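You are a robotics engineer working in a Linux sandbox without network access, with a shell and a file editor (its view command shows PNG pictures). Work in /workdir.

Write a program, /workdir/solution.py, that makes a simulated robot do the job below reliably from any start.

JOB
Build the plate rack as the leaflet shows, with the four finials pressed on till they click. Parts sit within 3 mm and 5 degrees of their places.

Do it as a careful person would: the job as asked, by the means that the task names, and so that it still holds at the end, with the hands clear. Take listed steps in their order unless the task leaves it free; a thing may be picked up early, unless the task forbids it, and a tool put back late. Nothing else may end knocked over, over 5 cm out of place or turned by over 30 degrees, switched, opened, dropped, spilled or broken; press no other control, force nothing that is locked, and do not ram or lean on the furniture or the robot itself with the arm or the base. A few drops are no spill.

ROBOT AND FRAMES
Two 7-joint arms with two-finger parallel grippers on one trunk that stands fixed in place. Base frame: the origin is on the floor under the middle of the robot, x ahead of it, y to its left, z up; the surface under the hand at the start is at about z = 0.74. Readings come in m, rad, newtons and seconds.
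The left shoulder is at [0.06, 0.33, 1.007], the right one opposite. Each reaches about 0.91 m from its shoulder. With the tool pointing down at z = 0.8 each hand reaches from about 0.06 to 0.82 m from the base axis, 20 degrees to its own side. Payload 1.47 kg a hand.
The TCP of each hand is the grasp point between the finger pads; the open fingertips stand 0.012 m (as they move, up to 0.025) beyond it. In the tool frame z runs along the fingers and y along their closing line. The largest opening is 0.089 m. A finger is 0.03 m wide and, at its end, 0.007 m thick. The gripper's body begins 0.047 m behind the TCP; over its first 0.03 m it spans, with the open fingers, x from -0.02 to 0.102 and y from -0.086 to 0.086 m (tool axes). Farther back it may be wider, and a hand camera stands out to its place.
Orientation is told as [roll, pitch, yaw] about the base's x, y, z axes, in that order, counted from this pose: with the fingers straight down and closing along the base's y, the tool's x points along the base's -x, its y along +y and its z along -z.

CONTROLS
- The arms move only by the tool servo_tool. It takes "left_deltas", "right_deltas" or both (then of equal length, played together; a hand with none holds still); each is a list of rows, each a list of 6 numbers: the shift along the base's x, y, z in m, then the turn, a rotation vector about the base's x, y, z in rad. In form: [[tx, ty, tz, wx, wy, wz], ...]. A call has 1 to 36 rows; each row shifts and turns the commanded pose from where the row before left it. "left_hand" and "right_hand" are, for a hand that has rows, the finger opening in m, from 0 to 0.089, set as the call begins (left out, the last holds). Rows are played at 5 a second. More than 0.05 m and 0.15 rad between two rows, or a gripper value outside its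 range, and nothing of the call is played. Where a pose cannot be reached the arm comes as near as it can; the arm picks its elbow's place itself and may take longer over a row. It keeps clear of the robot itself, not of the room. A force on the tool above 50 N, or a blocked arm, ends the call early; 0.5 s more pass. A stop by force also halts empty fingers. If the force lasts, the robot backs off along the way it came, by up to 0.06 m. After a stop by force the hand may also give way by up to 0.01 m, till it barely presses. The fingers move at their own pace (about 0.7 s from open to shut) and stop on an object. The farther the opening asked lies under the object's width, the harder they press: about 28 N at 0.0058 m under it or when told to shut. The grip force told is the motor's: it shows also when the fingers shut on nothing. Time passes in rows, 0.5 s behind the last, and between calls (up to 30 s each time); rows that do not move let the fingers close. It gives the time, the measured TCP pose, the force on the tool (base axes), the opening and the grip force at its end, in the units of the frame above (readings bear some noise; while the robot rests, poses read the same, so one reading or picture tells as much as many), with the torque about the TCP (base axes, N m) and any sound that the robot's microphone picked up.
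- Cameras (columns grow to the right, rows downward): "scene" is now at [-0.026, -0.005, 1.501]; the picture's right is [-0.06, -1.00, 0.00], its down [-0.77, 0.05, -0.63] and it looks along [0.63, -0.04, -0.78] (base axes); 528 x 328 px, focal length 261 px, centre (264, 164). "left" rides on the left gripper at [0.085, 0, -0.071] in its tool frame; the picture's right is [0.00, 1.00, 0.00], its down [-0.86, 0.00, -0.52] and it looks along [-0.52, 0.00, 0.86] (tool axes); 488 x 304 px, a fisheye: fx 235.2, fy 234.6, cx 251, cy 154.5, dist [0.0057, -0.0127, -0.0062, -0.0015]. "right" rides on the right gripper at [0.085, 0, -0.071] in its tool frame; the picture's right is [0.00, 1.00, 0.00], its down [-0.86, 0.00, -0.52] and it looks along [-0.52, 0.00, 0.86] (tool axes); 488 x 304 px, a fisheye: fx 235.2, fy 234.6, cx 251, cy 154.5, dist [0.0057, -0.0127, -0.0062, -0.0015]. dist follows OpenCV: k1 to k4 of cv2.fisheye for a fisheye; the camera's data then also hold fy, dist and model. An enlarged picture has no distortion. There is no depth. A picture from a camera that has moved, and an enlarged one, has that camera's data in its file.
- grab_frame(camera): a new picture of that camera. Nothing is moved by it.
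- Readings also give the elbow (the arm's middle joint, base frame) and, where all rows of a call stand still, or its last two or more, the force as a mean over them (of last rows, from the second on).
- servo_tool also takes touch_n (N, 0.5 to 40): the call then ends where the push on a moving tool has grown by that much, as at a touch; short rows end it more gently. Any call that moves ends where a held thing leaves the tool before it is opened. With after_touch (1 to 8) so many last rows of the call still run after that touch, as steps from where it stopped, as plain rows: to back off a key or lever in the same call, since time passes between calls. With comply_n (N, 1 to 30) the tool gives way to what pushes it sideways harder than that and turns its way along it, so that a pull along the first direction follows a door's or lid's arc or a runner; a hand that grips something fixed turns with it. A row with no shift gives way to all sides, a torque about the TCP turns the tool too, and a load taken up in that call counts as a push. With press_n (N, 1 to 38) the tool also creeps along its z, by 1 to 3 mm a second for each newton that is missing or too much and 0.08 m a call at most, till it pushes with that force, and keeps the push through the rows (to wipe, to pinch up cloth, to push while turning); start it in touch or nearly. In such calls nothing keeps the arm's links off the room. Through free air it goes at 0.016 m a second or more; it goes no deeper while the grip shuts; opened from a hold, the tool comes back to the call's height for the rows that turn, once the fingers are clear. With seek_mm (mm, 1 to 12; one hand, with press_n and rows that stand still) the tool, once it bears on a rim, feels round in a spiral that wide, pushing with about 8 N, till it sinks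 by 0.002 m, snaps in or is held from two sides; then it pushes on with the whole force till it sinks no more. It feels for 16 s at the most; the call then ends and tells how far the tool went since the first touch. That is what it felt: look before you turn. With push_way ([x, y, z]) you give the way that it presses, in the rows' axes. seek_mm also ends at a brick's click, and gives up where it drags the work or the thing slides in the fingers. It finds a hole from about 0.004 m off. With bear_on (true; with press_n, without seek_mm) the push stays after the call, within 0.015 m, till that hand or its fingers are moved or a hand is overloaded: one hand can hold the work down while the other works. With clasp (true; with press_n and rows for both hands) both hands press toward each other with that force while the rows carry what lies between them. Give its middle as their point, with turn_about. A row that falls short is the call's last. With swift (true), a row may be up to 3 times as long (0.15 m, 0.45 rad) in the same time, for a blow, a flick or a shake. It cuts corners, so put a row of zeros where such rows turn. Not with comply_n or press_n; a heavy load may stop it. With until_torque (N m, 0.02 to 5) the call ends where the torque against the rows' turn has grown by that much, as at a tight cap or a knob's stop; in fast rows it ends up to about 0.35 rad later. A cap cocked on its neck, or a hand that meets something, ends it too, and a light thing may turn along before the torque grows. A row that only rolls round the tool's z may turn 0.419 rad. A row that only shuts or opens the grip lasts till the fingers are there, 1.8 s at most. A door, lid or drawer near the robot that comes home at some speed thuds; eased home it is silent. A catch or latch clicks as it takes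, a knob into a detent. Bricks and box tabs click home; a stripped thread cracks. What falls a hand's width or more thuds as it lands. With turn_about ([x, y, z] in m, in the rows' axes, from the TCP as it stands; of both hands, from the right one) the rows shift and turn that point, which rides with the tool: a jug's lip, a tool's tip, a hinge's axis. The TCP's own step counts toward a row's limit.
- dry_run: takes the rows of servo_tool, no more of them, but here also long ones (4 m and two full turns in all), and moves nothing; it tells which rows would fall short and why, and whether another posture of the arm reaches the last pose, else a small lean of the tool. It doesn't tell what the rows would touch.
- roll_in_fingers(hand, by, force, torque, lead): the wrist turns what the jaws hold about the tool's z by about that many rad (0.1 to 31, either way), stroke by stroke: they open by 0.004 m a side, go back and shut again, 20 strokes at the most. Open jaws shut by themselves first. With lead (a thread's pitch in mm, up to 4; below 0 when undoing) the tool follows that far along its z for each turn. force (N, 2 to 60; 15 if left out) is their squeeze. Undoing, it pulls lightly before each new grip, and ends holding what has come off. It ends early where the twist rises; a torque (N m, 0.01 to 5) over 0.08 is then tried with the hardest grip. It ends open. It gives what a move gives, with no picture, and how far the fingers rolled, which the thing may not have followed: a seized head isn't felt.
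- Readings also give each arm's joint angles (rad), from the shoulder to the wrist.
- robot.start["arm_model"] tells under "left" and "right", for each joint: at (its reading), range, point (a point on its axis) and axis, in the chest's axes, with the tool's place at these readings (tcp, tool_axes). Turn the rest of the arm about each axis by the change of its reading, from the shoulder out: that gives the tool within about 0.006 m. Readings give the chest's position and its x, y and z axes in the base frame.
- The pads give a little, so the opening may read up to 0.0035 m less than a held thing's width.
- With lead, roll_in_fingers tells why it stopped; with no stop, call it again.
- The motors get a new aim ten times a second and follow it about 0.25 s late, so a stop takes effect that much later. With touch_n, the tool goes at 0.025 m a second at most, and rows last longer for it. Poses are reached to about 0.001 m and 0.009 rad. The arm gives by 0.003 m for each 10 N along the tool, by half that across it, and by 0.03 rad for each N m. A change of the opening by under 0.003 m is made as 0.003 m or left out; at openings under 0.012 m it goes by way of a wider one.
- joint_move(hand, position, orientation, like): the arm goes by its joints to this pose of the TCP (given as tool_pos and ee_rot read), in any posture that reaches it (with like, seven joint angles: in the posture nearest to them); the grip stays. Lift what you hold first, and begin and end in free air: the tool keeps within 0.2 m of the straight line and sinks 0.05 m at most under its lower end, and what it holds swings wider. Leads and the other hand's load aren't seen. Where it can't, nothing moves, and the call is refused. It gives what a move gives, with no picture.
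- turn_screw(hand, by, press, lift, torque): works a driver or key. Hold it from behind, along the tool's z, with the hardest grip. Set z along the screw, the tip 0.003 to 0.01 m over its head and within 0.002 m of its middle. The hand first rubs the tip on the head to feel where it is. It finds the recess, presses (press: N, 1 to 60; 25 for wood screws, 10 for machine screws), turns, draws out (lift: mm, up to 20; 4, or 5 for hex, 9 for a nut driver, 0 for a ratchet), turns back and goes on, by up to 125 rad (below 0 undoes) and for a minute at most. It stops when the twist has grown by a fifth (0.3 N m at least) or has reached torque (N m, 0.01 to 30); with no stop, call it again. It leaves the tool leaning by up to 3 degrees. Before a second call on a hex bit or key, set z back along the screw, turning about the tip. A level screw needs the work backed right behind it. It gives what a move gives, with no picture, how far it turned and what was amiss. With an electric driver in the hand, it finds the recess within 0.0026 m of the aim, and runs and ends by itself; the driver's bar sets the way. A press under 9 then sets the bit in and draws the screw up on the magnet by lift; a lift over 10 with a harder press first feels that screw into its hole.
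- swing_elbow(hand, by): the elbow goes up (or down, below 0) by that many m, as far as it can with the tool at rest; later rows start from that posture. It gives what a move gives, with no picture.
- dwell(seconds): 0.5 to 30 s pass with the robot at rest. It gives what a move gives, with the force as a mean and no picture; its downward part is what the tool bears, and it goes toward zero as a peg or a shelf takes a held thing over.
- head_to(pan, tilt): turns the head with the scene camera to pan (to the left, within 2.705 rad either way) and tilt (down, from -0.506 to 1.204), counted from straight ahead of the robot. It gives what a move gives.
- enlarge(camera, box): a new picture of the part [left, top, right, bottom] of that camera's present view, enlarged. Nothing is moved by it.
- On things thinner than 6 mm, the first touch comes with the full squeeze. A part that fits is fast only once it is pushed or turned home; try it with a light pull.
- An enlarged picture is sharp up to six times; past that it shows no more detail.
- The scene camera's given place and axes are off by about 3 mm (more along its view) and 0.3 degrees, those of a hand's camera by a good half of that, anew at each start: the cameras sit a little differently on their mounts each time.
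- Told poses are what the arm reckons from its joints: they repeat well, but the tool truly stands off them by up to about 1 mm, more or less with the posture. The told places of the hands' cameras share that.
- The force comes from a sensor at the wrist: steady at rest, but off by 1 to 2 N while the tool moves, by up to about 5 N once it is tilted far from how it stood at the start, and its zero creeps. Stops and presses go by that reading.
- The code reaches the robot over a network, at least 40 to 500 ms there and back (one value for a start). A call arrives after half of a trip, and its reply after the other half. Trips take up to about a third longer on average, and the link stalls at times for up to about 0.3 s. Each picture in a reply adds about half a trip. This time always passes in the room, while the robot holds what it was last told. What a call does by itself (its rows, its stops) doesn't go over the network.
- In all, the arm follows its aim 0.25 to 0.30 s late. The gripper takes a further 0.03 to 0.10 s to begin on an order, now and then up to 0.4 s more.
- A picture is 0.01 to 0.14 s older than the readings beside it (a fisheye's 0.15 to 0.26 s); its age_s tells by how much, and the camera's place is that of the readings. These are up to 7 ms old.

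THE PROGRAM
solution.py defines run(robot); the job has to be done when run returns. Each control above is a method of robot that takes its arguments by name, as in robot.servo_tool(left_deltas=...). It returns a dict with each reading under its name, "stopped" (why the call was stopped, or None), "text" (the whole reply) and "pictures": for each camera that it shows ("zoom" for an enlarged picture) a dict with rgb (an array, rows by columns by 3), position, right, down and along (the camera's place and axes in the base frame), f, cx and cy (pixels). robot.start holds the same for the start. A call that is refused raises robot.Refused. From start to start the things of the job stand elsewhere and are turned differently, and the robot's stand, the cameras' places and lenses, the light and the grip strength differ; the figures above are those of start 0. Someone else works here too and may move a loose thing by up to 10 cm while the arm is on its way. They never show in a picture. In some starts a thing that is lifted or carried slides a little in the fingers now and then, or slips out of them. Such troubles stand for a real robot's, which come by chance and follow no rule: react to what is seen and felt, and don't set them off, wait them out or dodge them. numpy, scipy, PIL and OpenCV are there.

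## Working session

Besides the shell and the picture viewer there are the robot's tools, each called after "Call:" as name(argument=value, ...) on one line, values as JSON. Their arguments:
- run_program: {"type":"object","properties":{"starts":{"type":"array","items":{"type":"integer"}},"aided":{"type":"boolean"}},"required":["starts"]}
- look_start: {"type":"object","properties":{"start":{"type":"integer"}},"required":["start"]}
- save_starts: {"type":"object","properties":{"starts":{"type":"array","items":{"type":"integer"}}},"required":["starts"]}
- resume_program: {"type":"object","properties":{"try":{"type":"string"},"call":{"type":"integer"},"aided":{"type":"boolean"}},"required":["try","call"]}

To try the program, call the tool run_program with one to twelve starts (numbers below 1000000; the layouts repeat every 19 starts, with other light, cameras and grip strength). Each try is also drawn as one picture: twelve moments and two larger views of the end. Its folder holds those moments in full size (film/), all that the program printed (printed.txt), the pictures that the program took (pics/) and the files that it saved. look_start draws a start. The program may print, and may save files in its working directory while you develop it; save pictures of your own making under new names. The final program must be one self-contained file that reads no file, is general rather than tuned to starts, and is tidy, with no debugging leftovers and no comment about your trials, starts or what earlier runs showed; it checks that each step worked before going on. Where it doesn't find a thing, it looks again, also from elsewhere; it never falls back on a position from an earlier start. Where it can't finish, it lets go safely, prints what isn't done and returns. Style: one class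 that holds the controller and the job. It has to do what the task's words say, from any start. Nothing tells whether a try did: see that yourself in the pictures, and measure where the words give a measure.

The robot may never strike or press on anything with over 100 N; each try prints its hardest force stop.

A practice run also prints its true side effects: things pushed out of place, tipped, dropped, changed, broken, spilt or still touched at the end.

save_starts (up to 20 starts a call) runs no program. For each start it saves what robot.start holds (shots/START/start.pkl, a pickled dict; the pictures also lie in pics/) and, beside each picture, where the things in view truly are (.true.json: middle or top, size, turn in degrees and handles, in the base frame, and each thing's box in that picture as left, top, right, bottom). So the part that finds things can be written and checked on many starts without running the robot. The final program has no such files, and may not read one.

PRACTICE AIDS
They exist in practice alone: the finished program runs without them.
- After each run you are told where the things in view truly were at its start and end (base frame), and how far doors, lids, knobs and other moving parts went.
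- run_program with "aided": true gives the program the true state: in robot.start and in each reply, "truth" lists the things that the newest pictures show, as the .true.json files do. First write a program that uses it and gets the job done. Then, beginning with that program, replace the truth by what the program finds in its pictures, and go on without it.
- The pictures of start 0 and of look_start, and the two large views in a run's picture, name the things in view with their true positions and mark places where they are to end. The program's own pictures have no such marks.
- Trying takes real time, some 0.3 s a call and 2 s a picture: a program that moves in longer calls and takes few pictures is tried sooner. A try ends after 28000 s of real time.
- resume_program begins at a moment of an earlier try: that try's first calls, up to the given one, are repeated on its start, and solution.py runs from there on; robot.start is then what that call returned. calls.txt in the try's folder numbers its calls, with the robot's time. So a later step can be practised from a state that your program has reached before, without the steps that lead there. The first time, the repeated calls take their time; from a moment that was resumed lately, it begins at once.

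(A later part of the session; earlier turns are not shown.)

```bash
cd /workdir; ls; ls runs | tail -20; grep "^ *J" runs/037_start215/trace.txt | head -60
```

```text
aud.py
ball.py
ball2.py
bef.sh
build.py
cal.py
cases.py
data
dcol.py
dd.py
dep2.py
depth.py
dpl.py
drop.py
dshow.py
dst.py
dst2.py
dstat.py
dv.py
dv2.py
e1.py
e2.py
e3.py
e4.py
ed1.py
ed10.py
ed11.py
ed12.py
ed13.py
ed14.py
ed15.py
ed16.py
ed17.py
ed18.py
ed19.py
ed2.py
ed20.py
ed21.py
ed22.py
ed23.py
ed24.py
ed25.py
ed26.py
ed3.py
ed4.py
ed5.py
ed6.py
ed7.py
ed8.py
ed9.py
ev.sh
final_candidate1.py
final_candidate2.py
forces.py
hv.py
inject.py
inject2.py
inject3.py
inject4.py
inject5.py
inject6.py
inject7.py
kin.py
l1.txt
l2.txt
lib0.py
m.png
m0.png
m1.png
m2.png
m215.png
mkres.py
mock.py
mock2.py
mont.py
n1.py
n2.py
n3.py
n4.py
o0.png
o9.png
p215.pkl
pics
pre.sh
probe1.py
probe2.py
rep.py
res215.py
runs
seg.sh
shots
show.py
sol_new.py
sol_off.py
sol_old.py
solution.py
src
src_bak_ctx10
src_bak_ctx11
src_bak_ctx5
src_bak_ctx6
src_bak_ctx7
src_bak_ctx8
src_bak_ctx9
stall.py
start0
t1.py
t2.py
t3.py
t4.py
t5.py
t6.py
t7.py
t8.py
tr.sh
trace.txt
v34.png
ver.py
vt.py
world.py
033_start141
033_start142
033_start143
033_start144
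033_start145
033_start146
034_start204
034_start205
034_start206
034_start207
034_start208
034_start209
035_start210
035_start211
035_start212
035_start213
035_start214
035_start215
036_start215
037_start215
J [0.55 0.16] l[-0.3, 0.5, 0.8, 1.4, -0.4, 1.3, 0.2] r[-0.9, -0.6, 0.0, 2.4, 0.0, 1.4, -0.4]
  J before unfold right l[-0.9, -0.6, 0.0, 2.4, 0.0, 1.4, -0.4] r[-2.4, 1.3, 2.4, 2.3, -0.8, 2.0, 0.6]
  J after unfold [0.2497 -0.5597 1.0500 h-28.9 t0.2] l[-0.9, -0.6, 0.0, 2.4, 0.0, 1.4, -0.4] r[-0.9, -0.6, 0.0, 2.4, 0.0, 1.4, -0.4]
J [0.55 0.16] l[-0.3, 0.5, 0.8, 1.4, -0.4, 1.3, 0.2] r[-0.9, -0.6, 0.0, 2.4, 0.0, 1.4, -0.4]
  J before unfold left l[-2.6, 1.2, 2.4, 2.3, -0.7, 1.8, 0.5] r[-0.9, -0.6, 0.0, 2.4, 0.0, 1.4, -0.4]
  J after unfold [0.2499 0.5600 1.0502 h28.7 t-0.1] l[-0.9, -0.6, 0.0, 2.4, 0.0, 1.4, -0.4] r[-0.9, -0.6, 0.0, 2.4, 0.0, 1.4, -0.4]
J [ 0.6  -0.04] l[-0.9, -0.6, 0.0, 2.4, 0.0, 1.4, -0.4] r[-0.6, -0.1, 1.0, 2.2, 0.2, 0.5, -0.2]
J [0.69 0.09] l[-0.0, 0.7, 0.7, 1.1, -0.5, 1.2, 0.2] r[-1.0, -0.6, 0.1, 2.4, 0.0, 1.4, -0.4]
J [0.65 0.42] l[-0.4, 0.8, 0.5, 0.8, -0.3, 1.5, 0.1] r[-1.0, -0.6, 0.1, 2.4, 0.0, 1.4, -0.4]
J [0.34 0.18] l[-0.5, -0.5, 0.8, 2.2, 0.4, 1.2, -0.4] r[-1.0, -0.6, 0.1, 2.4, 0.0, 1.4, -0.4]
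  J before unfold right l[-1.0, -0.6, 0.1, 2.4, 0.0, 1.4, -0.4] r[-2.5, 1.3, 2.4, 2.3, -0.8, 1.9, 0.6]
  J after unfold [0.2499 -0.5601 1.0503 h-28.6 t0.1] l[-1.0, -0.6, 0.1, 2.4, 0.0, 1.4, -0.4] r[-0.9, -0.6, 0.0, 2.4, 0.0, 1.4, -0.4]
J [0.68 0.18] l[-0.1, 0.8, 0.7, 0.9, -0.5, 1.4, 0.2] r[-0.9, -0.6, 0.0, 2.4, 0.0, 1.4, -0.4]
J [ 0.34 -0.18] l[-1.0, -0.6, 0.1, 2.4, 0.1, 1.4, -0.5] r[-0.4, -0.5, 0.8, 2.2, 0.4, 1.2, -0.3]
J [ 0.68 -0.18] l[-1.0, -0.6, 0.1, 2.4, 0.0, 1.4, -0.4] r[-0.1, 0.8, 0.6, 0.9, -0.5, 1.4, 0.2]
J [0.34 0.52] l[-1.1, -0.3, 0.3, 2.2, 0.1, 1.2, 0.7] r[-0.9, -0.6, 0.0, 2.4, 0.0, 1.4, -0.4]
J [0.68 0.52] l[-0.6, 0.5, 0.4, 1.3, -0.2, 1.1, 0.1] r[-0.9, -0.6, 0.0, 2.4, 0.0, 1.4, -0.4]
J [ 0.34 -0.52] l[-0.9, -0.6, 0.1, 2.4, 0.0, 1.4, -0.4] r[-0.7, -0.3, 0.2, 2.2, 0.1, 1.2, -0.9]
J [ 0.68 -0.52] l[-0.9, -0.6, 0.0, 2.4, 0.0, 1.4, -0.4] r[-0.6, 0.5, 0.4, 1.3, -0.3, 1.1, 0.1]
J [0.55 0.16] l[-0.2, 0.5, 0.8, 1.4, -0.4, 1.3, 0.2] r[-1.0, -0.6, 0.1, 2.4, 0.0, 1.4, -0.4]
J [0.6  0.08] l[-0.6, -0.2, 0.9, 2.3, 0.4, 0.5, -0.3] r[-1.0, -0.6, 0.1, 2.4, 0.0, 1.4, -0.4]
J [0.55 0.16] l[-0.3, 0.5, 0.8, 1.4, -0.4, 1.3, 0.2] r[-0.9, -0.6, 0.0, 2.4, 0.0, 1.4, -0.4]
J [0.6  0.08] l[-0.6, -0.2, 0.9, 2.3, 0.4, 0.5, -0.3] r[-1.0, -0.6, 0.1, 2.4, 0.0, 1.4, -0.4]
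J [0.55 0.16] l[-0.3, 0.5, 0.9, 1.4, -0.4, 1.3, 0.2] r[-0.9, -0.6, 0.0, 2.4, 0.0, 1.4, -0.4]
J [0.6  0.08] l[-0.7, -0.3, 1.0, 2.3, 0.5, 0.5, -0.3] r[-1.0, -0.6, 0.1, 2.4, 0.0, 1.4, -0.4]
J [0.55 0.16] l[-0.3, 0.5, 0.9, 1.4, -0.4, 1.3, 0.3] r[-0.9, -0.6, 0.0, 2.4, 0.0, 1.4, -0.4]
J [0.6  0.08] l[-0.7, -0.3, 1.0, 2.3, 0.5, 0.5, -0.4] r[-1.0, -0.6, 0.1, 2.4, 0.0, 1.4, -0.4]
J [0.55 0.16] l[-0.3, 0.5, 1.0, 1.4, -0.5, 1.3, 0.3] r[-0.9, -0.6, 0.0, 2.4, 0.0, 1.4, -0.4]
J [0.6  0.08] l[-0.8, -0.3, 1.1, 2.3, 0.6, 0.5, -0.4] r[-0.9, -0.6, 0.0, 2.4, 0.0, 1.4, -0.4]
J [0.55 0.16] l[-0.4, 0.6, 1.0, 1.4, -0.5, 1.3, 0.3] r[-0.9, -0.6, 0.0, 2.4, 0.0, 1.4, -0.4]
J [0.6  0.08] l[-0.9, -0.4, 1.1, 2.3, 0.7, 0.6, -0.5] r[-1.0, -0.6, 0.1, 2.4, 0.0, 1.4, -0.4]
J [ 0.6  -0.04] l[-1.2, -0.6, 0.2, 2.4, 0.1, 1.4, -0.5] r[-0.6, -0.2, 1.0, 2.2, 0.3, 0.5, -0.2]
J [0.69 0.09] l[-0.1, 0.8, 0.9, 1.1, -0.7, 1.3, 0.3] r[-1.0, -0.6, 0.1, 2.4, 0.1, 1.4, -0.4]
J [0.65 0.42] l[-0.4, 0.8, 0.7, 0.8, -0.5, 1.5, 0.2] r[-1.0, -0.6, 0.1, 2.4, 0.0, 1.4, -0.4]
J [0.34 0.18] l[-0.8, -0.7, 1.0, 2.2, 0.6, 1.3, -0.5] r[-1.0, -0.6, 0.1, 2.4, 0.0, 1.4, -0.4]
J [0.68 0.18] l[-0.1, 0.9, 0.9, 0.9, -0.7, 1.4, 0.2] r[-1.0, -0.6, 0.1, 2.4, 0.0, 1.4, -0.4]
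J [0.55 0.16] l[-2.0, -0.6, 2.1, 1.4, 0.6, 1.4, -0.3] r[-0.9, -0.6, 0.0, 2.4, 0.0, 1.4, -0.4]
J [0.6  0.08] l[-1.0, -0.5, 1.2, 2.2, 0.8, 0.6, -0.6] r[-1.0, -0.6, 0.1, 2.4, 0.0, 1.4, -0.4]
J [0.55 0.16] l[-2.0, -0.6, 2.1, 1.4, 0.5, 1.4, -0.3] r[-0.9, -0.6, 0.0, 2.3, 0.0, 1.4, -0.4]
J [0.6  0.08] l[-1.0, -0.4, 1.2, 2.2, 0.8, 0.6, -0.6] r[-1.0, -0.6, 0.1, 2.4, 0.0, 1.4, -0.4]
J [ 0.6  -0.04] l[-1.3, -0.6, 0.3, 2.3, 0.2, 1.4, -0.6] r[-0.6, -0.2, 1.0, 2.2, 0.3, 0.5, -0.2]
J [0.69 0.09] l[-2.3, -0.8, 2.2, 1.1, 0.7, 1.3, -0.3] r[-1.0, -0.6, 0.1, 2.3, 0.1, 1.4, -0.5]
J [0.65 0.42] l[-0.4, 0.8, 0.7, 0.8, -0.5, 1.5, 0.2] r[-1.0, -0.6, 0.1, 2.4, 0.1, 1.4, -0.4]
J [0.34 0.18] l[-0.8, -0.7, 1.0, 2.2, 0.7, 1.4, -0.5] r[-1.0, -0.6, 0.1, 2.4, 0.1, 1.4, -0.4]
J [0.68 0.18] l[-0.2, 0.9, 0.9, 0.9, -0.7, 1.4, 0.2] r[-1.0, -0.6, 0.1, 2.4, 0.0, 1.4, -0.4]
J [0.55 0.16] l[-2.0, -0.6, 2.0, 1.4, 0.6, 1.4, -0.3] r[-0.9, -0.6, 0.0, 2.4, 0.0, 1.4, -0.4]
J [0.6  0.08] l[-1.0, -0.5, 1.2, 2.2, 0.8, 0.6, -0.6] r[-1.0, -0.6, 0.1, 2.4, 0.0, 1.4, -0.4]
J [0.55 0.16] l[-2.0, -0.6, 2.1, 1.4, 0.5, 1.4, -0.3] r[-0.9, -0.6, 0.0, 2.4, 0.0, 1.4, -0.4]
J tamp l[-1.8, -0.5, 2.0, 1.9, 0.5, 1.1, -0.3] r[-0.9, -0.6, 0.0, 2.4, 0.0, 1.4, -0.4]
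```

```bash
cd /workdir; cat src/b_ctrl.py; cat probe2.py
```

```text
class RackBuilder:
    """Drives both arms and the cameras, keeps a model of the table, and does the job."""

    def __init__(self, robot):
        self.robot = robot
        self.troubles = (RuntimeError, ValueError, robot.Refused)
        self.now = dict(robot.start)
        self.lens = dict(robot.start['pictures'])
        self.aim = {hand: self.tool(hand) for hand in SIDE}
        self.eye = {hand: inverse(self.tool(hand)) @ self.told_pose(self.lens[hand]) for hand in SIDE}
        self.mount = {camera: np.zeros(6) for camera in MOUNT_DOUBT}
        self.palette = {}
        self.random = np.random.default_rng(0)
        self.table = TABLE
        self.table_edge = 0.0
        self.table_top = None
        self.bare = None
        self.top = None
        self.last_seen = {}
        self.lost = set()
        self.unrest = 0.0
        self.shunned = []
        self.skins = {}
        self.ball_holds = {}
        self.site = None
        self.things = []
        self.base = None
        self.held = None
        self.clicked = False
        self.clicks = 0
        self.working = None

    # ------------------------------------------------------------------ moving

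    def call(self, control, **arguments):
        reply = getattr(self.robot, control)(**arguments)
        self.now.update(reply)
        if any(sound in reply['text'] for sound in ('snap', 'click')):
            self.clicked = True
            self.clicks += 1
        return reply

    def tool(self, hand):
        """The measured pose of a hand's grasp point."""
        axes = Rotation.from_euler('xyz', self.now[hand + '_ee_rot']).as_matrix() @ TOOL_AT_REST
        return pose(self.now[hand + '_tool_pos'], axes)

    def opening(self, hand):
        return self.now[hand + '_opening']

    def holds(self, hand):
        return self.held is not None and self.held.hand == hand

    def force(self, hand):
        return np.array(self.now[hand + '_ft_force'])

    def move(self, hand, *legs, grip=None, rest=0, **options):
        """Plays legs of (goal, step length). Returns why it stopped early, if it did."""
        path = [self.aim[hand]]
        for goal, pace in legs:
            path += between(path[-1], goal, pace)
        path += [path[-1]] * rest
        if grip is not None:
            options[hand + '_hand'] = float(grip)
        for first in range(0, len(path) - 1, 36):
            poses = path[first:first + 37]
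            rows = [[*(b[:3, 3] - a[:3, 3]), *untwist(pose((0, 0, 0), b[:3, :3] @ a[:3, :3].T))[3:]]
                    for a, b in zip(poses, poses[1:])]
            reply = self.call('servo_tool', **{hand + '_deltas': np.array(rows).tolist()}, **options)
            self.aim[hand] = poses[-1].copy()
            if reply['stopped']:
                self.stop_on(hand, poses)
            self.carry(hand)
            if reply['stopped']:
                return reply['stopped']
        return None

    def stop_on(self, hand, poses):
        """Takes the place where the tool was stopped on its way as the commanded pose."""
        tool = self.tool(hand)
        way = [step for a, b in zip(poses, poses[1:]) for step in between(a, b, 0.0003)]
        nearest = min(way, key=lambda step: apart(tool, step))
        self.aim[hand] = nearest if length(nearest[:3, 3] - tool[:3, 3]) < 0.003 else tool

    def carry(self, hand):
        """Keeps a held part with its hand in the model, and notices when it is gone."""
        if not self.holds(hand):
            return
        self.held.pose = self.tool(hand) @ self.held.grip
        if self.opening(hand) < self.held.width / 2 or 'left the tool' in str(self.now['stopped']):
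            part, self.held = self.held, None
            self.forget(part)
            raise RuntimeError(f'a {part.kind} slipped out of the fingers')

    def glide(self, hand, *goals, pace=0.04, grip=None, slack=1.0):
        """Moves through free air, comes to rest, and checks that the tool got there."""
        for _ in range(3):
            stopped = self.move(hand, *[(goal, pace) for goal in goals], grip=grip, rest=2)
            if stopped and 'left the tool' not in stopped:
                raise RuntimeError(f'the {hand} arm was stopped: {stopped}')
            miss = untwist(inverse(goals[-1]) @ self.tool(hand))
            if length(miss[:3]) < 0.0016 * slack and length(miss[3:]) < 0.015 * slack:
                return
            if not stopped:
                goals = goals[-1:]
            self.aim[hand] = self.tool(hand)
        self.shunned.append((hand, goals[-1]))
        raise RuntimeError(f'the {hand} hand did not reach its place')

    def feel(self, hand, *legs, force=4.0):
        """Moves until the tool is pushed back with that force. Returns the way still to go."""
        self.move(hand, *legs, touch_n=force)
        return length(legs[-1][0][:3, 3] - self.tool(hand)[:3, 3])

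    def set_grip(self, hand, opening):
        self.move(hand, grip=opening, rest=1)
        if opening > 0 and abs(self.opening(hand) - opening) > 0.003:
            self.move(hand, rest=3)

    def let_go(self, hand, opening):
        part, self.held = self.held, None
        part.state = 'loose'
        self.set_grip(hand, opening)

    @staticmethod
    def rest_pose(hand):
        return pose((0.25, 0.56 * SIDE[hand], 1.05), tool_axes(0.5 * SIDE[hand]))

    def unfold(self, hand):
        """Swings an arm to its side, elbow up and camera outward, if the robot finds a way."""
        for shift in (0, 0, 0), (0.1, 0, 0.08), (0.05, 0.1 * SIDE[hand], 0.15):
            rest = pose(shift) @ self.rest_pose(hand)
            angles = Rotation.from_matrix(rest[:3, :3] @ TOOL_AT_REST).as_euler('xyz')
            with contextlib.suppress(self.robot.Refused):
                self.call('joint_move', hand=hand, position=rest[:3, 3].tolist(),
                          orientation=angles.tolist(), like=JOINTS_AT_REST)
                break
        self.aim[hand] = self.tool(hand)
        self.carry(hand)

    def is_wound(self, hand):
        """Whether the upper arm or the forearm has rolled far, as they do over many moves."""
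        joints = self.now[hand + '_joint angles']
        return abs(joints[2]) > 1.0 or abs(joints[4]) > 1.7

    def use(self, hand):
        """Gives the table to one hand, or to none. An idle or wound arm goes to its side."""
        last = self.working
        if last is not None and (last != hand or (self.held is None and self.is_wound(last))):
            rest = self.rest_pose(last)
            self.move(last, *[(step, 0.04) for step in self.route(last, rest)], rest=2)
            if self.is_wound(last) or apart(self.tool(last), rest) > 0.01:
                self.unfold(last)
        self.working = hand

    # ------------------------------------------------------------------ taking pictures

    @staticmethod
    def told_pose(picture):
        axes = np.array([picture['right'], picture['down'], picture['along']], float).T
        return squared(pose(picture['position'], axes))

    def hand_screens(self, camera):
        """The parts of the robot that can stand in a camera's way."""
        screens = []
        for hand in SIDE:
            tool = self.tool(hand)
            own = hand_solids(tool, self.opening(hand))
            wrist, elbow = wrist_of(hand, tool), np.array(self.now[hand + '_elbow'])
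            wrist_ball = (tool @ pose(-0.25 * UP), np.array([0.06, 0.06, 0.06]), True)
            axes = Rotation.align_vectors([elbow - wrist], [UP])[0].as_matrix()
            forearm = (pose((wrist + elbow) / 2, axes),
                       np.array([0.08, 0.08, length(elbow - wrist) / 2 + 0.05]), True)
            knuckles = [(tool @ pose((0, s * (0.025 + self.opening(hand) / 2), -0.035)),
                         np.array([0.02, 0.022, 0.025]), False) for s in (1, -1)]
            screens += knuckles + (own[:9] if camera == hand else own + [wrist_ball, forearm])
        return screens

    def look(self, camera, points):
        """An enlarged picture that takes in these points."""
        lens = self.lens[camera]
        size = np.array(lens['rgb'].shape[1::-1])
        eye = self.tool(camera) @ self.eye[camera] if camera in SIDE else self.told_pose(lens)
        local = apply(inverse(eye), points)
        off_axis = length(local[:, :2]) + 1e-9
        if camera in SIDE:
            scale, shape = np.arctan2(off_axis, local[:, 2]) / off_axis, np.ones(2)
        else:
            scale, shape = 1 / local[:, 2], size / size[1]
        pixels = np.clip(lens['f'] * local[:, :2] * scale[:, None] + (lens['cx'], lens['cy']), 0, size)
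        half = shape * np.clip((np.ptp(pixels, axis=0) / shape).max() / 2 + 5, 32, size[1] / 2)
        middle = np.clip((pixels.min(0) + pixels.max(0)) / 2, half, size - half)
        box = np.round(np.r_[middle - half, middle + half]).astype(int).tolist()
        return self.view_of(camera, self.robot.enlarge(camera=camera, box=box)['pictures']['zoom'])

    def look_at(self, camera, things, margin=0.01):
        points = np.concatenate([corners((frame, half + margin, is_round)) for thing in things
                                 for frame, half, is_round in solids(thing.kind, thing.pose)])
        return self.look(camera, points)


def _run(robot):
    S = RackBuilder(robot)
    for h in ('right', 'left'): S.unfold(h)
    S.call('head_to', pan=0.0, tilt=0.87); S.call('dwell', seconds=0.5); S.survey()
    S.base.pose = B = upright((0.601, 0.081, 0.74), np.radians(91))
    for kind in ('post', 'rail', 'dowel'):
        for slot in SLOTS[kind]:
            t = thing_at(kind, B @ pose(slot), 'built'); t.slot = slot; S.things.append(t)
    d = min(S.all_of('dowel', state='built'), key=lambda t: length(t.pose[:2, 3] - (0.551, 0.155)))
    S.look = lambda *a: None; S.refit = lambda *a: True
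    def J(tag):
        _say(f"J {tag} " + ' '.join(f"{h[0]}{np.round(S.now[h + '_joint angles'], 1).tolist()}" for h in SIDE))
    un = S.unfold
    def unfold(h):
        J('before unfold ' + h); un(h); J('after unfold ' + _f(S.tool(h)))
    S.unfold = unfold
    A, C = (0.55, 0.155, 0.76), (0.601, 0.081, 0.76); e = S.table_edge
    far = [(0.6, -0.04, .76), (0.69, 0.09, .76), (0.65, 0.42, .76), (e + .14, .18, .76), (e + .48, .18, .76)]
    rest = [(e + x, y, .76) for y in (-.18, .52, -.52) for x in (.14, .48)]
    for spot in [A, A] + far + rest + [A, C] * 6 + far + [A, C] * 2 + far + [A, C, A]:
        S.scout(np.array(spot), 0.2); J(f'{np.round(spot[:2], 2)}')
    place = S.place_of(d); down = pose(apply(place, 0.115 * UP) + fingertip(0) * UP, tool_axes(bearing('left', place), 0))
    try: S.travel('left', raised(down, 0.02), grip=0.0)
    except RuntimeError as t: print(t)
    J('tamp'); print(S.now['text'][-200:])
```

```bash
cd /workdir; cat src/f_job.py | head -480
```

```text
    # ------------------------------------------------------------------ getting ready

    def vantage(self, hand, point, off, away=0.28, least_tilt=0.1):
        """A tool pose from which the hand's camera looks at a point, or None."""
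        for tilt in np.arange(least_tilt, 1.2, 0.1):
            tool = pose((0, 0, 0), tool_axes(bearing(hand, pose(point)) + off, tilt))
            eye = tool @ self.eye[hand]
            tool[:3, 3] = point - away * eye[:3, 2] - eye[:3, 3]
            if self.can_reach(hand, tool) and self.clearance(hand, tool, 0.089) > 0.025:
                return tool
        return None

    def calibrate(self):
        """Measures how the three cameras sit, from views of the base out of several directions."""
        base = self.base
        # The base may leave the table in this fit, since the head camera's distance is in doubt.
        found = self.group([base], (0.008, 0.008, 0.008, FIXED, FIXED, 0.02))
        matches = self.fit([self.look_at('scene', [base])], [found])
        base.pose = found.start
        for hand in ('right', 'left'):
            for offs in ((-1.0, -0.7, -0.4), (0.0,), (1.0, 0.7, 0.4)):
                tools = (self.vantage(hand, apply(base.pose, 0.022 * UP), off) for off in offs)
                tool = next((tool for tool in tools if tool is not None), None)
                if tool is None:
                    continue
                self.travel(hand, tool, grip=0.089)
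                view = self.look_at(hand, [base])
                found = self.group([base], (0.005, 0.005, 0.003, 0.005, 0.005, 0.01))
                seen = self.fit([view], [found])
                if found.quality < 0.6 or length(base.pose[:3, 3] - found.start[:3, 3]) > 0.015:
                    base.pose = found.start
                    raise RuntimeError('the base is not where it was seen')
                self.learn_colours(view)
                matches += seen
        base.pose = upright((*base.pose[:2, 3], TABLE), yaw_of(base.pose))
        found = self.group([base], (0.02, 0.02, 0.002, FIXED, FIXED, 0.05))
        mounts = dict(self.mount)
        for match in matches:
            weight = 0.02 if match.view.camera in SIDE else 0.3
            match.group, match.trust = found, match.trust * (abs(match.miss) < 1.2) * weight
            match.view.pose = match.view.told @ twist(mounts[match.view.camera])
        for _ in range(4):
            self.adjust(matches, [found], mounts, MOUNT_DOUBT, np.inf)
        self.mount = mounts
        self.things = [base]
        self.table = base.pose[2, 3]

    def learn_colours(self, view):
        """Notes how the table and the base's wood look to a hand's camera."""
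        tints = self.tints(view.rgb)
        spots = [(x, y, 0.022) for x in PITCHES for y in (-0.02, 0, 0.02)]
        wood = np.median(sample(tints, project(view, apply(self.base.pose, [spots]))[0])[0], 0)
        lit = tints[tints[..., 2] > wood[2] - 1.0]
        table = np.median(lit[lit[:, 0] < np.percentile(lit[:, 0], 15) + 0.03], 0)
        self.palette.setdefault(view.camera, [table, wood[0] - table[0]])

    def make_room(self):
        """Slides the base to where both hands reach it, after clearing its way."""
        self.take_stock()
        self.site = self.choose_site()
        for part in self.all_of(*SLOTS, state='loose'):
            if self.in_the_way(part, part.pose, 0.018) or (
                    part.kind == 'finial' and not self.usable(part, part.pose)):
                self.shift_aside(part)
        shift = self.site[:3, 3] - self.base.pose[:3, 3]
        if length(shift) > 0.005:
            self.slide_base(shift)
        if length(self.site[:2, 3] - self.base.pose[:2, 3]) > 0.025:
            raise RuntimeError('the base did not slide to its site')
        self.site = self.base.pose

    def slide_base(self, shift):
        """Hooks the fingertips into the base's holes and tows it along the table."""
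        stand, was = self.tow_pose(shift), self.base.pose
        if stand is None:
            raise RuntimeError('no hand gets at the base')
        hand, hooked = stand
        self.travel(hand, raised(hooked, 0.05), grip=TOW_OPENING)
        views = [self.look_at(camera, [self.base], 0.02) for camera in (hand, 'scene')]
        if not self.refit(views, self.rack_group(0.004)):
            raise RuntimeError('the base is not where it was seen')
        hooked = self.base.pose @ inverse(was) @ hooked
        self.glide(hand, raised(hooked, 0.02), pace=0.012)
        if self.feel(hand, (raised(hooked, -0.004), 0.002), force=3.0) > 0.0075:
            raise RuntimeError('the fingers missed the holes of the base')
        self.move(hand, (raised(self.aim[hand], -0.001), 0.002))
        start = self.aim[hand]
        goal = pose(shift * (1 + 0.003 / length(shift))) @ start
        for _ in range(3):
            if self.feel(hand, (goal, 0.005), force=14.0) < 0.008:
                break
        moved = (self.tool(hand)[:3, 3] - start[:3, 3]) * (1, 1, 0)
        self.shift_group(self.rack_group(), np.r_[self.base.pose[:3, :3].T @ moved, 0, 0, 0])
        self.ease(hand)
        self.move(hand, (raised(self.aim[hand], 0.012), 0.004))
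        self.glide(hand, self.drawn_in(hand, raised(self.aim[hand], 0.05)), pace=0.012)
        views = [self.look_at(camera, [self.base], 0.02) for camera in (hand, 'scene')]
        if not self.refit(views, self.rack_group(0.006)):
            raise RuntimeError('the base did not follow the fingers')

    # ------------------------------------------------------------------ handling parts

    def pick(self, part, goal, plan, aside=False):
        """Checks a part from close by, takes it and lifts it."""
        for _ in range(3):
            hand, planned = plan.hand, self.levelled(part) @ plan.take
            self.travel(hand, raised(planned, 0.05), grip=plan.opening)
            self.check_part(hand, part)
            take = self.levelled(part) @ plan.take
            if apart(planned, take) < 0.006 and self.clearance(hand, take, plan.opening, [part]) > 0:
                break
            plan = self.plan(part, goal, aside)
            if plan is None:
                raise RuntimeError(f'a {part.kind} cannot be taken where it lies')
        else:
            raise RuntimeError(f'a {part.kind} does not hold still')
        self.move(hand, (raised(take, 0.04), 0.01))
        if self.feel(hand, (raised(take, 0.006), 0.005), (take, 0.002), force=3.5) > 0.003:
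            self.shunned.append((hand, take))
            part.margin = 0.004
            raise RuntimeError(f'the fingers met something on their way to a {part.kind}')
        if self.now['stopped']:
            self.move(hand, (raised(self.aim[hand], 0.0015), 0.002))
        self.set_grip(hand, 0.0)
        if abs(self.opening(hand) - plan.width) > 0.005:
            self.set_grip(hand, plan.opening)
            self.forget(part)
            raise RuntimeError(f'the fingers did not close on a {part.kind}')
        # Of the part's equivalent frames, the model keeps the one that is to meet the goal.
        part.pose, part.hand, part.width, part.slot = take @ plan.hold, hand, plan.width, None
        self.held, part.state, part.grip = part, 'held', self.centred(part, hand)
        part.margin = 0.0
        self.glide(hand, raised(self.aim[hand], 0.035), pace=0.012)

    def check_part(self, hand, part):
        """Measures a loose part from above."""
        views = [self.look_at(hand, [part], 0.03)]
        if part.kind in BOARDS or off_kilter(part):
            views.append(self.look_at('scene', [part], 0.03))
        if self.refit(views, self.loose_group(part)) is False:
            self.forget(part)
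            raise RuntimeError(f'a {part.kind} is not where it was seen')

    def centred(self, part, hand):
        """A part's pose in the tool's frame once the jaws have closed on it."""
        grip = inverse(self.tool(hand)) @ part.pose
        axis = grip[:3, 0 if part.kind in BOARDS else 2]
        square = Rotation.align_vectors([axis * (1, 0, 1)], [axis])[0].as_matrix()
        pads = pose(fingertip(part.width) * UP)
        grip = pads @ pose(rotation=square) @ inverse(pads) @ grip
        return pose((0, -solids(part.kind, grip)[0][0][1, 3], 0)) @ grip

    def set_down(self, spot):
        """Leaves the held part on the table and takes the hand off it."""
        part, hand = self.held, self.held.hand
        self.travel(hand, raised(spot @ inverse(part.grip), 0.025), slack=3)
        self.measure_hold(SURE_HOLD, SLID_HOLD)
        down = spot @ inverse(part.grip)
        self.travel(hand, raised(down, 0.02), slack=3)
        self.feel(hand, (raised(down, 0.008), 0.005), (raised(down, -0.006), 0.002), force=2.5)
        self.let_go(hand, part.width + 0.01)
        part.pose = spot
        part.pose = self.levelled(part)
        back = self.aim[hand] @ pose(-0.025 * UP)
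        self.glide(hand, back, self.drawn_in(hand, raised(back, 0.03)), pace=0.012, slack=5)
        self.check_part(hand, part)

    def shift_aside(self, part, shun=None):
        """Moves a part to a free place from which it can be used. Returns if there was a way."""
        if self.any_take(part):
            for spot in self.free_spots(part, shun):
                plan = self.plan(part, spot, aside=True)
                if plan and self.usable(part, spot):
                    self.pick(part, spot, plan, aside=True)
                    self.set_down(spot)
                    return True
        return False

    def put_away(self):
        """Leaves the held part on the nearest free place that its grip allows."""
        part = self.held
        grip = SimpleNamespace(pose=inverse(part.grip), width=part.width)
        for spot in self.free_spots(part):
            give = self.stance(part.hand, part, raised(spot, 0.005), grip, 0.03)
            if give:
                part.grip = inverse(give[1]) @ raised(spot, 0.005)
                return self.set_down(spot)
        raise RuntimeError(f'there is no free place for the {part.kind}')

    def dig_out(self, part):
        """Frees a part that no hand can take: moves a loose thing from beside it, or pushes it out."""
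        known = self.things
        others = [thing for thing in known if thing.state in ('loose', 'stored') and thing is not part]
        self.things = [thing for thing in known if not any(thing is other for other in others)]
        take = self.any_take(part)
        self.things = known

        def clear(points, margin):
            gaps = [min(distance(points, solid).min() for solid in solids(other.kind, other.pose))
                    for other in others]
            return any(gaps[k] < margin and self.shift_aside(others[k], centre_of(part))
                       for k in np.argsort(gaps)[:4])

        if take and clear(np.concatenate([apply(raised(take[1], h), self.hand_skin(take[2])[0])
                                          for h in (0, 0.03)]), 0.01):
            return
        if self.is_on_rack(part) and self.poke(part):
            return
        if not self.nudge(part) and not clear(self.part_skin(part.kind, part.pose), 0.07):
            raise RuntimeError(f'no hand gets at a {part.kind}')

    def poke(self, part):
        """Pushes a part inside the rack with a spare dowel. Returns if there was a way."""
        spares = self.all_of('dowel', state='loose') + self.all_of('dowel', state='stored')
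        for spare in (spare for spare in spares if spare is not part and not off_kilter(spare)):
            goal = raised(self.base.pose, 0.025)
            plan = self.plan(spare, goal, aside=True)
            if plan:
                self.pick(spare, goal, plan, aside=True)
                moved = self.nudge(part)
                self.put_away()
                return moved
        return False

    def nudge(self, part):
        """Pushes a part toward the open with the probe. Returns if there was a way."""
        way = self.nudge_way(part)
        if way:
            hand, tool, sink, stroke = way
            self.travel(hand, raised(tool, 0.012), grip=0.0)
            self.feel(hand, (raised(tool, -sink), 0.002), force=5.0)
            left = self.feel(hand, (pose(stroke) @ self.aim[hand], 0.005), force=7.0)
            self.move(hand, (pose(0.006 * (UP - unit(stroke))) @ self.aim[hand], 0.003))
            part.pose = pose(stroke - left * unit(stroke)) @ part.pose
            self.withdraw()
            self.forget(part)
        return way is not None

    def place_of(self, part):
        return self.base.pose @ pose(part.slot)

    def seating(self):
        """The tool pose that has the held part in its place."""
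        return self.place_of(self.held) @ inverse(self.held.grip)

    def measure_hold(self, *doubts):
        """Fits the held part and the rack in the same pictures. Returns if both were found."""
        part, hand = self.held, self.held.hand
        if part.kind in BOARDS:
            close = self.look_at(hand, [part])
        else:
            close = self.look(hand, corners((part.pose, np.array([0.06, 0.06, 0.001]), True)))
        views = [close, self.look_at('scene', self.rack() + [part], 0.0)]
        pads = self.tool(hand) @ pose((fingertip(part.width) - 0.005) * UP)
        for slide, swing, doubt, need in doubts:
            poses = [(thing, thing.pose) for thing in self.things]
            rack = self.rack_group(doubt)
            hold = self.group([part], (slide, 0.0004, slide, 0.004, swing, 0.004), pads)
            self.fit(views, [rack, hold])
            if (rack.quality > 0.5 or rack.count < 40) and (hold.quality >= need or hold.count < 12):
                part.grip = inverse(self.tool(hand)) @ part.pose
                return True
            for thing, frame in poses:
                thing.pose = frame
        return False

    def showing_pose(self, over):
        """A tool pose near another, at which the held part's foot is seen against the bare table."""
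        part, hand = self.held, self.held.hand
        for away in (0.05, 0.07, 0.1, 0.14, 0.19):
            tools = [pose(away * turn(angle * UP)[:, 0]) @ over for angle in np.arange(12) * np.pi / 6]
            for tool in sorted(tools, key=lambda tool: apart(tool, self.aim[hand])):
                foot, eye = (tool @ part.grip)[:3, 3], (tool @ self.eye[hand])[:3, 3]
                sight = foot + np.linspace(0, 0.2, 20)[:, None] * unit(foot - eye)
                if (self.can_reach(hand, tool) and self.gap(sight, skip=[part]) > 0.015
                        and self.clearance(hand, tool, part.width, [part]) > 0.01):
                    return tool
        return over

    def align(self, beside):
        """Holds the part just over its slot. Returns the tool pose that seats it.

        A part that does not show against the rack's wood has its hold measured beside the rack first.
        """
        part, hand = self.held, self.held.hand
        above = ENTRY[part.kind] + 0.009

        def over(extra):
            if not reachable(hand, raised(self.seating(), above), 0.641):
                raise RuntimeError(f'the hand cannot hold the {part.kind} over its place')
            return raised(self.seating(), above + extra)

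        def measure(*doubts):
            if not self.measure_hold(*doubts):
                raise RuntimeError(f'the {part.kind} in the hand and the rack cannot be made out')

        for _ in range(4 * beside):
            self.travel(hand, self.showing_pose(over(0.005)))
            measure(SHOWN_HOLD, SLID_HOLD)
            if lean_of(part.pose) < 0.03:
                break
        self.travel(hand, over(0.005))
        for _ in range(5):
            if beside or part.kind != 'post':
                measure(*(KNOWN_HOLDS if beside else (SURE_HOLD, SLID_HOLD)))
            elif not self.measure_hold(SURE_HOLD):
                return self.align(beside=True)
            level = self.tool(hand)[2, 3] - self.seating()[2, 3]
            off = untwist(inverse(self.tool(hand)) @ raised(self.seating(), level))
            if length(off[:3]) > 0.008 or length(off[3:]) > 0.06:
                self.travel(hand, over(0.005))
                continue
            self.glide(hand, over(0.0), pace=0.01)
            if length(off[:3]) < 0.004 and length(off[3:]) < 0.03:
                way = self.place_of(part)[:3, 3] - part.pose[:3, 3]
                return pose(self.tool(hand)[:3, 3] + way, self.seating()[:3, :3])
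        raise RuntimeError(f'the {part.kind} does not come to rest over its place')

    def insert(self, slot):
        """Lowers the held part into its slot, lets it go there and presses it home."""
        part, hand = self.held, self.held.hand
        part.slot = slot
        for attempt in range(4):
            seated = self.align(beside=part.kind == 'dowel' or (part.kind == 'post' and attempt > 1))
            over = self.aim[hand]
            lifts = np.arange(0, ENTRY[part.kind], 0.0005)
            early = next((lift for lift in lifts
                          if self.clearance(hand, raised(seated, lift), part.width, [part]) > 0.0012), None)
            if early is None:
                raise RuntimeError(f'the fingers are in the way of the {part.kind}')
            if self.lower(seated, early):
                break
            self.glide(hand, over, pace=0.008)
        else:
            raise RuntimeError(f'the {part.kind} does not go into its place')
        self.let_go(hand, part.width + 0.009)
        proud = (ENTRY['dowel'] - 0.003) * (part.kind == 'dowel')
        part.pose, part.state = raised(self.place_of(part), proud), 'started'
        # The hand rises until the fingers could shut over the part.
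        for lift in np.arange(0.025, 0.2, 0.005):
            clear = self.drawn_in(hand, raised(self.aim[hand], lift))
            if self.clearance(hand, clear, 0.0) > 0.006:
                break
        self.move(hand, (raised(self.aim[hand], 0.008), 0.004), (clear, 0.015))
        if part.kind == 'dowel' or (part.kind == 'finial' and not self.clicked):
            self.press_home(part)
        self.check_seat(part)

    def height_of(self, part):
        """How far the highest end of a part stands over its place."""
        place = self.place_of(part)
        ends = [(x, 0, 0) for x in (PITCHES[0], PITCHES[-1])] if part.kind in BOARDS else [(0, 0, 0)]
        return abs(apply(part.pose, ends)[:, 2] - place[2, 3]).max()

    def check_seat(self, part):
        """Counts a part as built if the pictures show it in its place."""
        views = [self.look_at(camera, [part], 0.04) for camera in (self.working, 'scene')]
        self.refit(views, self.rack_group(0.001))
        doubt = FIXED if part.kind == 'dowel' else 0.003
        allowed = 0.005 if part.kind == 'finial' and self.clicked else 0.003
        if self.refit(views, self.seat_group(part, doubt), 0.4) is False or self.height_of(part) > allowed:
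            raise RuntimeError(f'the {part.kind} does not sit in its place')
        part.pose, part.state = self.place_of(part), 'built'

    def finish(self, part):
        """Looks again at a part whose seating went wrong, and presses it home if it is in its slot."""
        views = self.scout(centre_of(part), 0.17 if part.kind in BOARDS else 0.1)
        group = self.hanging_group(part, 0.015) if part.kind == 'dowel' else self.seat_group(part, 0.005)
        if not self.refit(views, group, 0.6):
            return self.forget(part)
        if part.kind in BOARDS and self.height_of(part) > 0.003:
            part.state = 'loose'
            return None
        if part.kind in TURNED:
            part.pose, part.drag = raised(self.place_of(part), self.height_of(part)), 30.0
            self.press_home(part)
        part.pose, part.state = self.place_of(part), 'built'
        return None

    def press_home(self, part):
        """Presses a turned part into its place. A dowel pauses on its way, to be steered."""
        for leave in (0.055, 0.019):
            if part.kind == 'dowel' and self.height_of(part) > leave + 0.006:
                self.tamp(part, leave)
        for _ in range(4):
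            self.tamp(part)
            short = part.pose[2, 3] - self.place_of(part)[2, 3]
            if short < 0.0025 or (part.kind == 'finial' and self.clicked):
                return
            if not self.is_on_rim(part, short):
                break
            part.drag = min(part.drag + 5, 30)
            self.straighten(part)
        raise RuntimeError(f'the {part.kind} does not go down')

    @staticmethod
    def is_on_rim(part, short):
        """Whether a part that stops so far short of its place is a dowel beside the base's hole."""
        return part.kind == 'dowel' and 0.009 < short < 0.018

    def stir(self, hand, radius):
        """Leads a pressed dowel's top round a circle, so that the rail draws its foot to the middle."""
        middle = raised(self.aim[hand], 0.002)
        ring = [pose(radius * turn(angle * UP)[:, 0]) @ middle for angle in np.arange(13) * np.pi / 6]
        self.move(hand, *[(step, 0.002) for step in [middle, *ring, middle]])

    def sway_of(self, part):
        """How far the top of a dowel that hangs in the rail stands off the axis of its holes."""
        views = [self.look_at(camera, [part], 0.04) for camera in (self.working, 'scene')]
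        self.refit(views, self.rack_group(0.001))
        hanging = part.pose
        self.refit(views, self.hanging_group(part, 0.002), 0.55)
        lean, part.pose = axis_of(part) * (1, 1, 0), hanging
        sway = lean * (self.height_of(part) + 0.008)
        return sway * (0.0005 < length(sway) < 0.004)

    def straighten(self, part):
        """Pinches a dowel's top from two sides, so that its foot swings over the base's hole."""
        for spin in (-2, 2):
            tools = ((hand, twins('dowel', part.pose, bearing(hand, part.pose))[spin] @ grip.pose)
                     for grip in grips('dowel') if grip.usual for hand in SIDE)
            for hand, tool in tools:
                if reachable(hand, raised(tool, 0.03)) and self.clearance(hand, tool, 0.02, [part]) > 0:
                    self.travel(hand, raised(tool, 0.03), grip=0.02)
                    self.feel(hand, (tool, 0.004), force=3.0)
                    self.set_grip(hand, 0.0)
                    self.set_grip(hand, 0.02)
                    self.glide(hand, raised(tool, 0.03), pace=0.01)
                    break

    def lower(self, seated, early):
        """Feels the held part onto the rack and pushes it down. Returns if it has gone in."""
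        part, hand = self.held, self.held.hand
        entry, free = ENTRY[part.kind], self.force(hand)

        def depth():
            return seated[2, 3] + entry - self.tool(hand)[2, 3]

        legs = [(raised(seated, entry + 0.005), 0.004), (raised(seated, entry - 0.005), 0.002)]
        if part.kind in ('post', 'rail', 'strip'):
            legs += [(raised(seated, early + 0.004), 0.005), (raised(seated, early - 0.003), 0.002)]
        self.clicked = False
        self.feel(hand, *legs, force=4.0)
        if part.kind == 'finial':
            self.push(hand, raised(seated, -0.003), 17, free)
            self.ease(hand)
            return depth() > 0.002
        # Only a part that a light push has got into the mouth of its hole may be pushed hard.
        if depth() < 0.004:
            self.push(hand, raised(seated, entry - 0.005), 5, free)
        if part.kind == 'dowel':
            # A dowel that has entered is never drawn back, for it would carry the rail off.
            if depth() < 0.0005 and not self.has_caught_rail():
                return False
            self.push(hand, raised(seated, entry - 0.013), 27, free)
            self.push(hand, raised(seated, early), 8, free, 0.024)
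        elif (0.0013 if part.kind == 'post' else 0.004) < depth() < entry - early - 0.002:
            self.push(hand, raised(seated, early), 16, free)
        self.ease(hand)
        return part.kind == 'dowel' or depth() > entry - early - 0.003

    def has_caught_rail(self):
        """Lifts the held dowel a little, looks if the rail comes along, and lowers it again."""
        hand, touching = self.held.hand, self.tool(self.held.hand)
        rail = next(rail for rail in self.all_of('rail') if rail.slot[1] == self.held.slot[1])
        self.move(hand, (raised(touching, 0.006), 0.002), rest=2)
        views = [self.look_at(camera, [rail]) for camera in (hand, 'scene')]
        stayed = self.refit(views, self.seat_group(rail, 0.005)) and self.height_of(rail) < 0.003
        rail.pose = self.place_of(rail)
        self.feel(hand, (touching, 0.002))
        return not stayed

    def push(self, hand, goal, force, free, stride=0.005):
        """Pushes straight down to a goal, till it clicks or needs more than that force."""
        sunk = 0.0
        for _ in range(36):
            tool, load = self.tool(hand), self.force(hand) - free
            left = tool[2, 3] - goal[2, 3]
            if left < 0.0008 or load[2] > force or self.clicked:
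```

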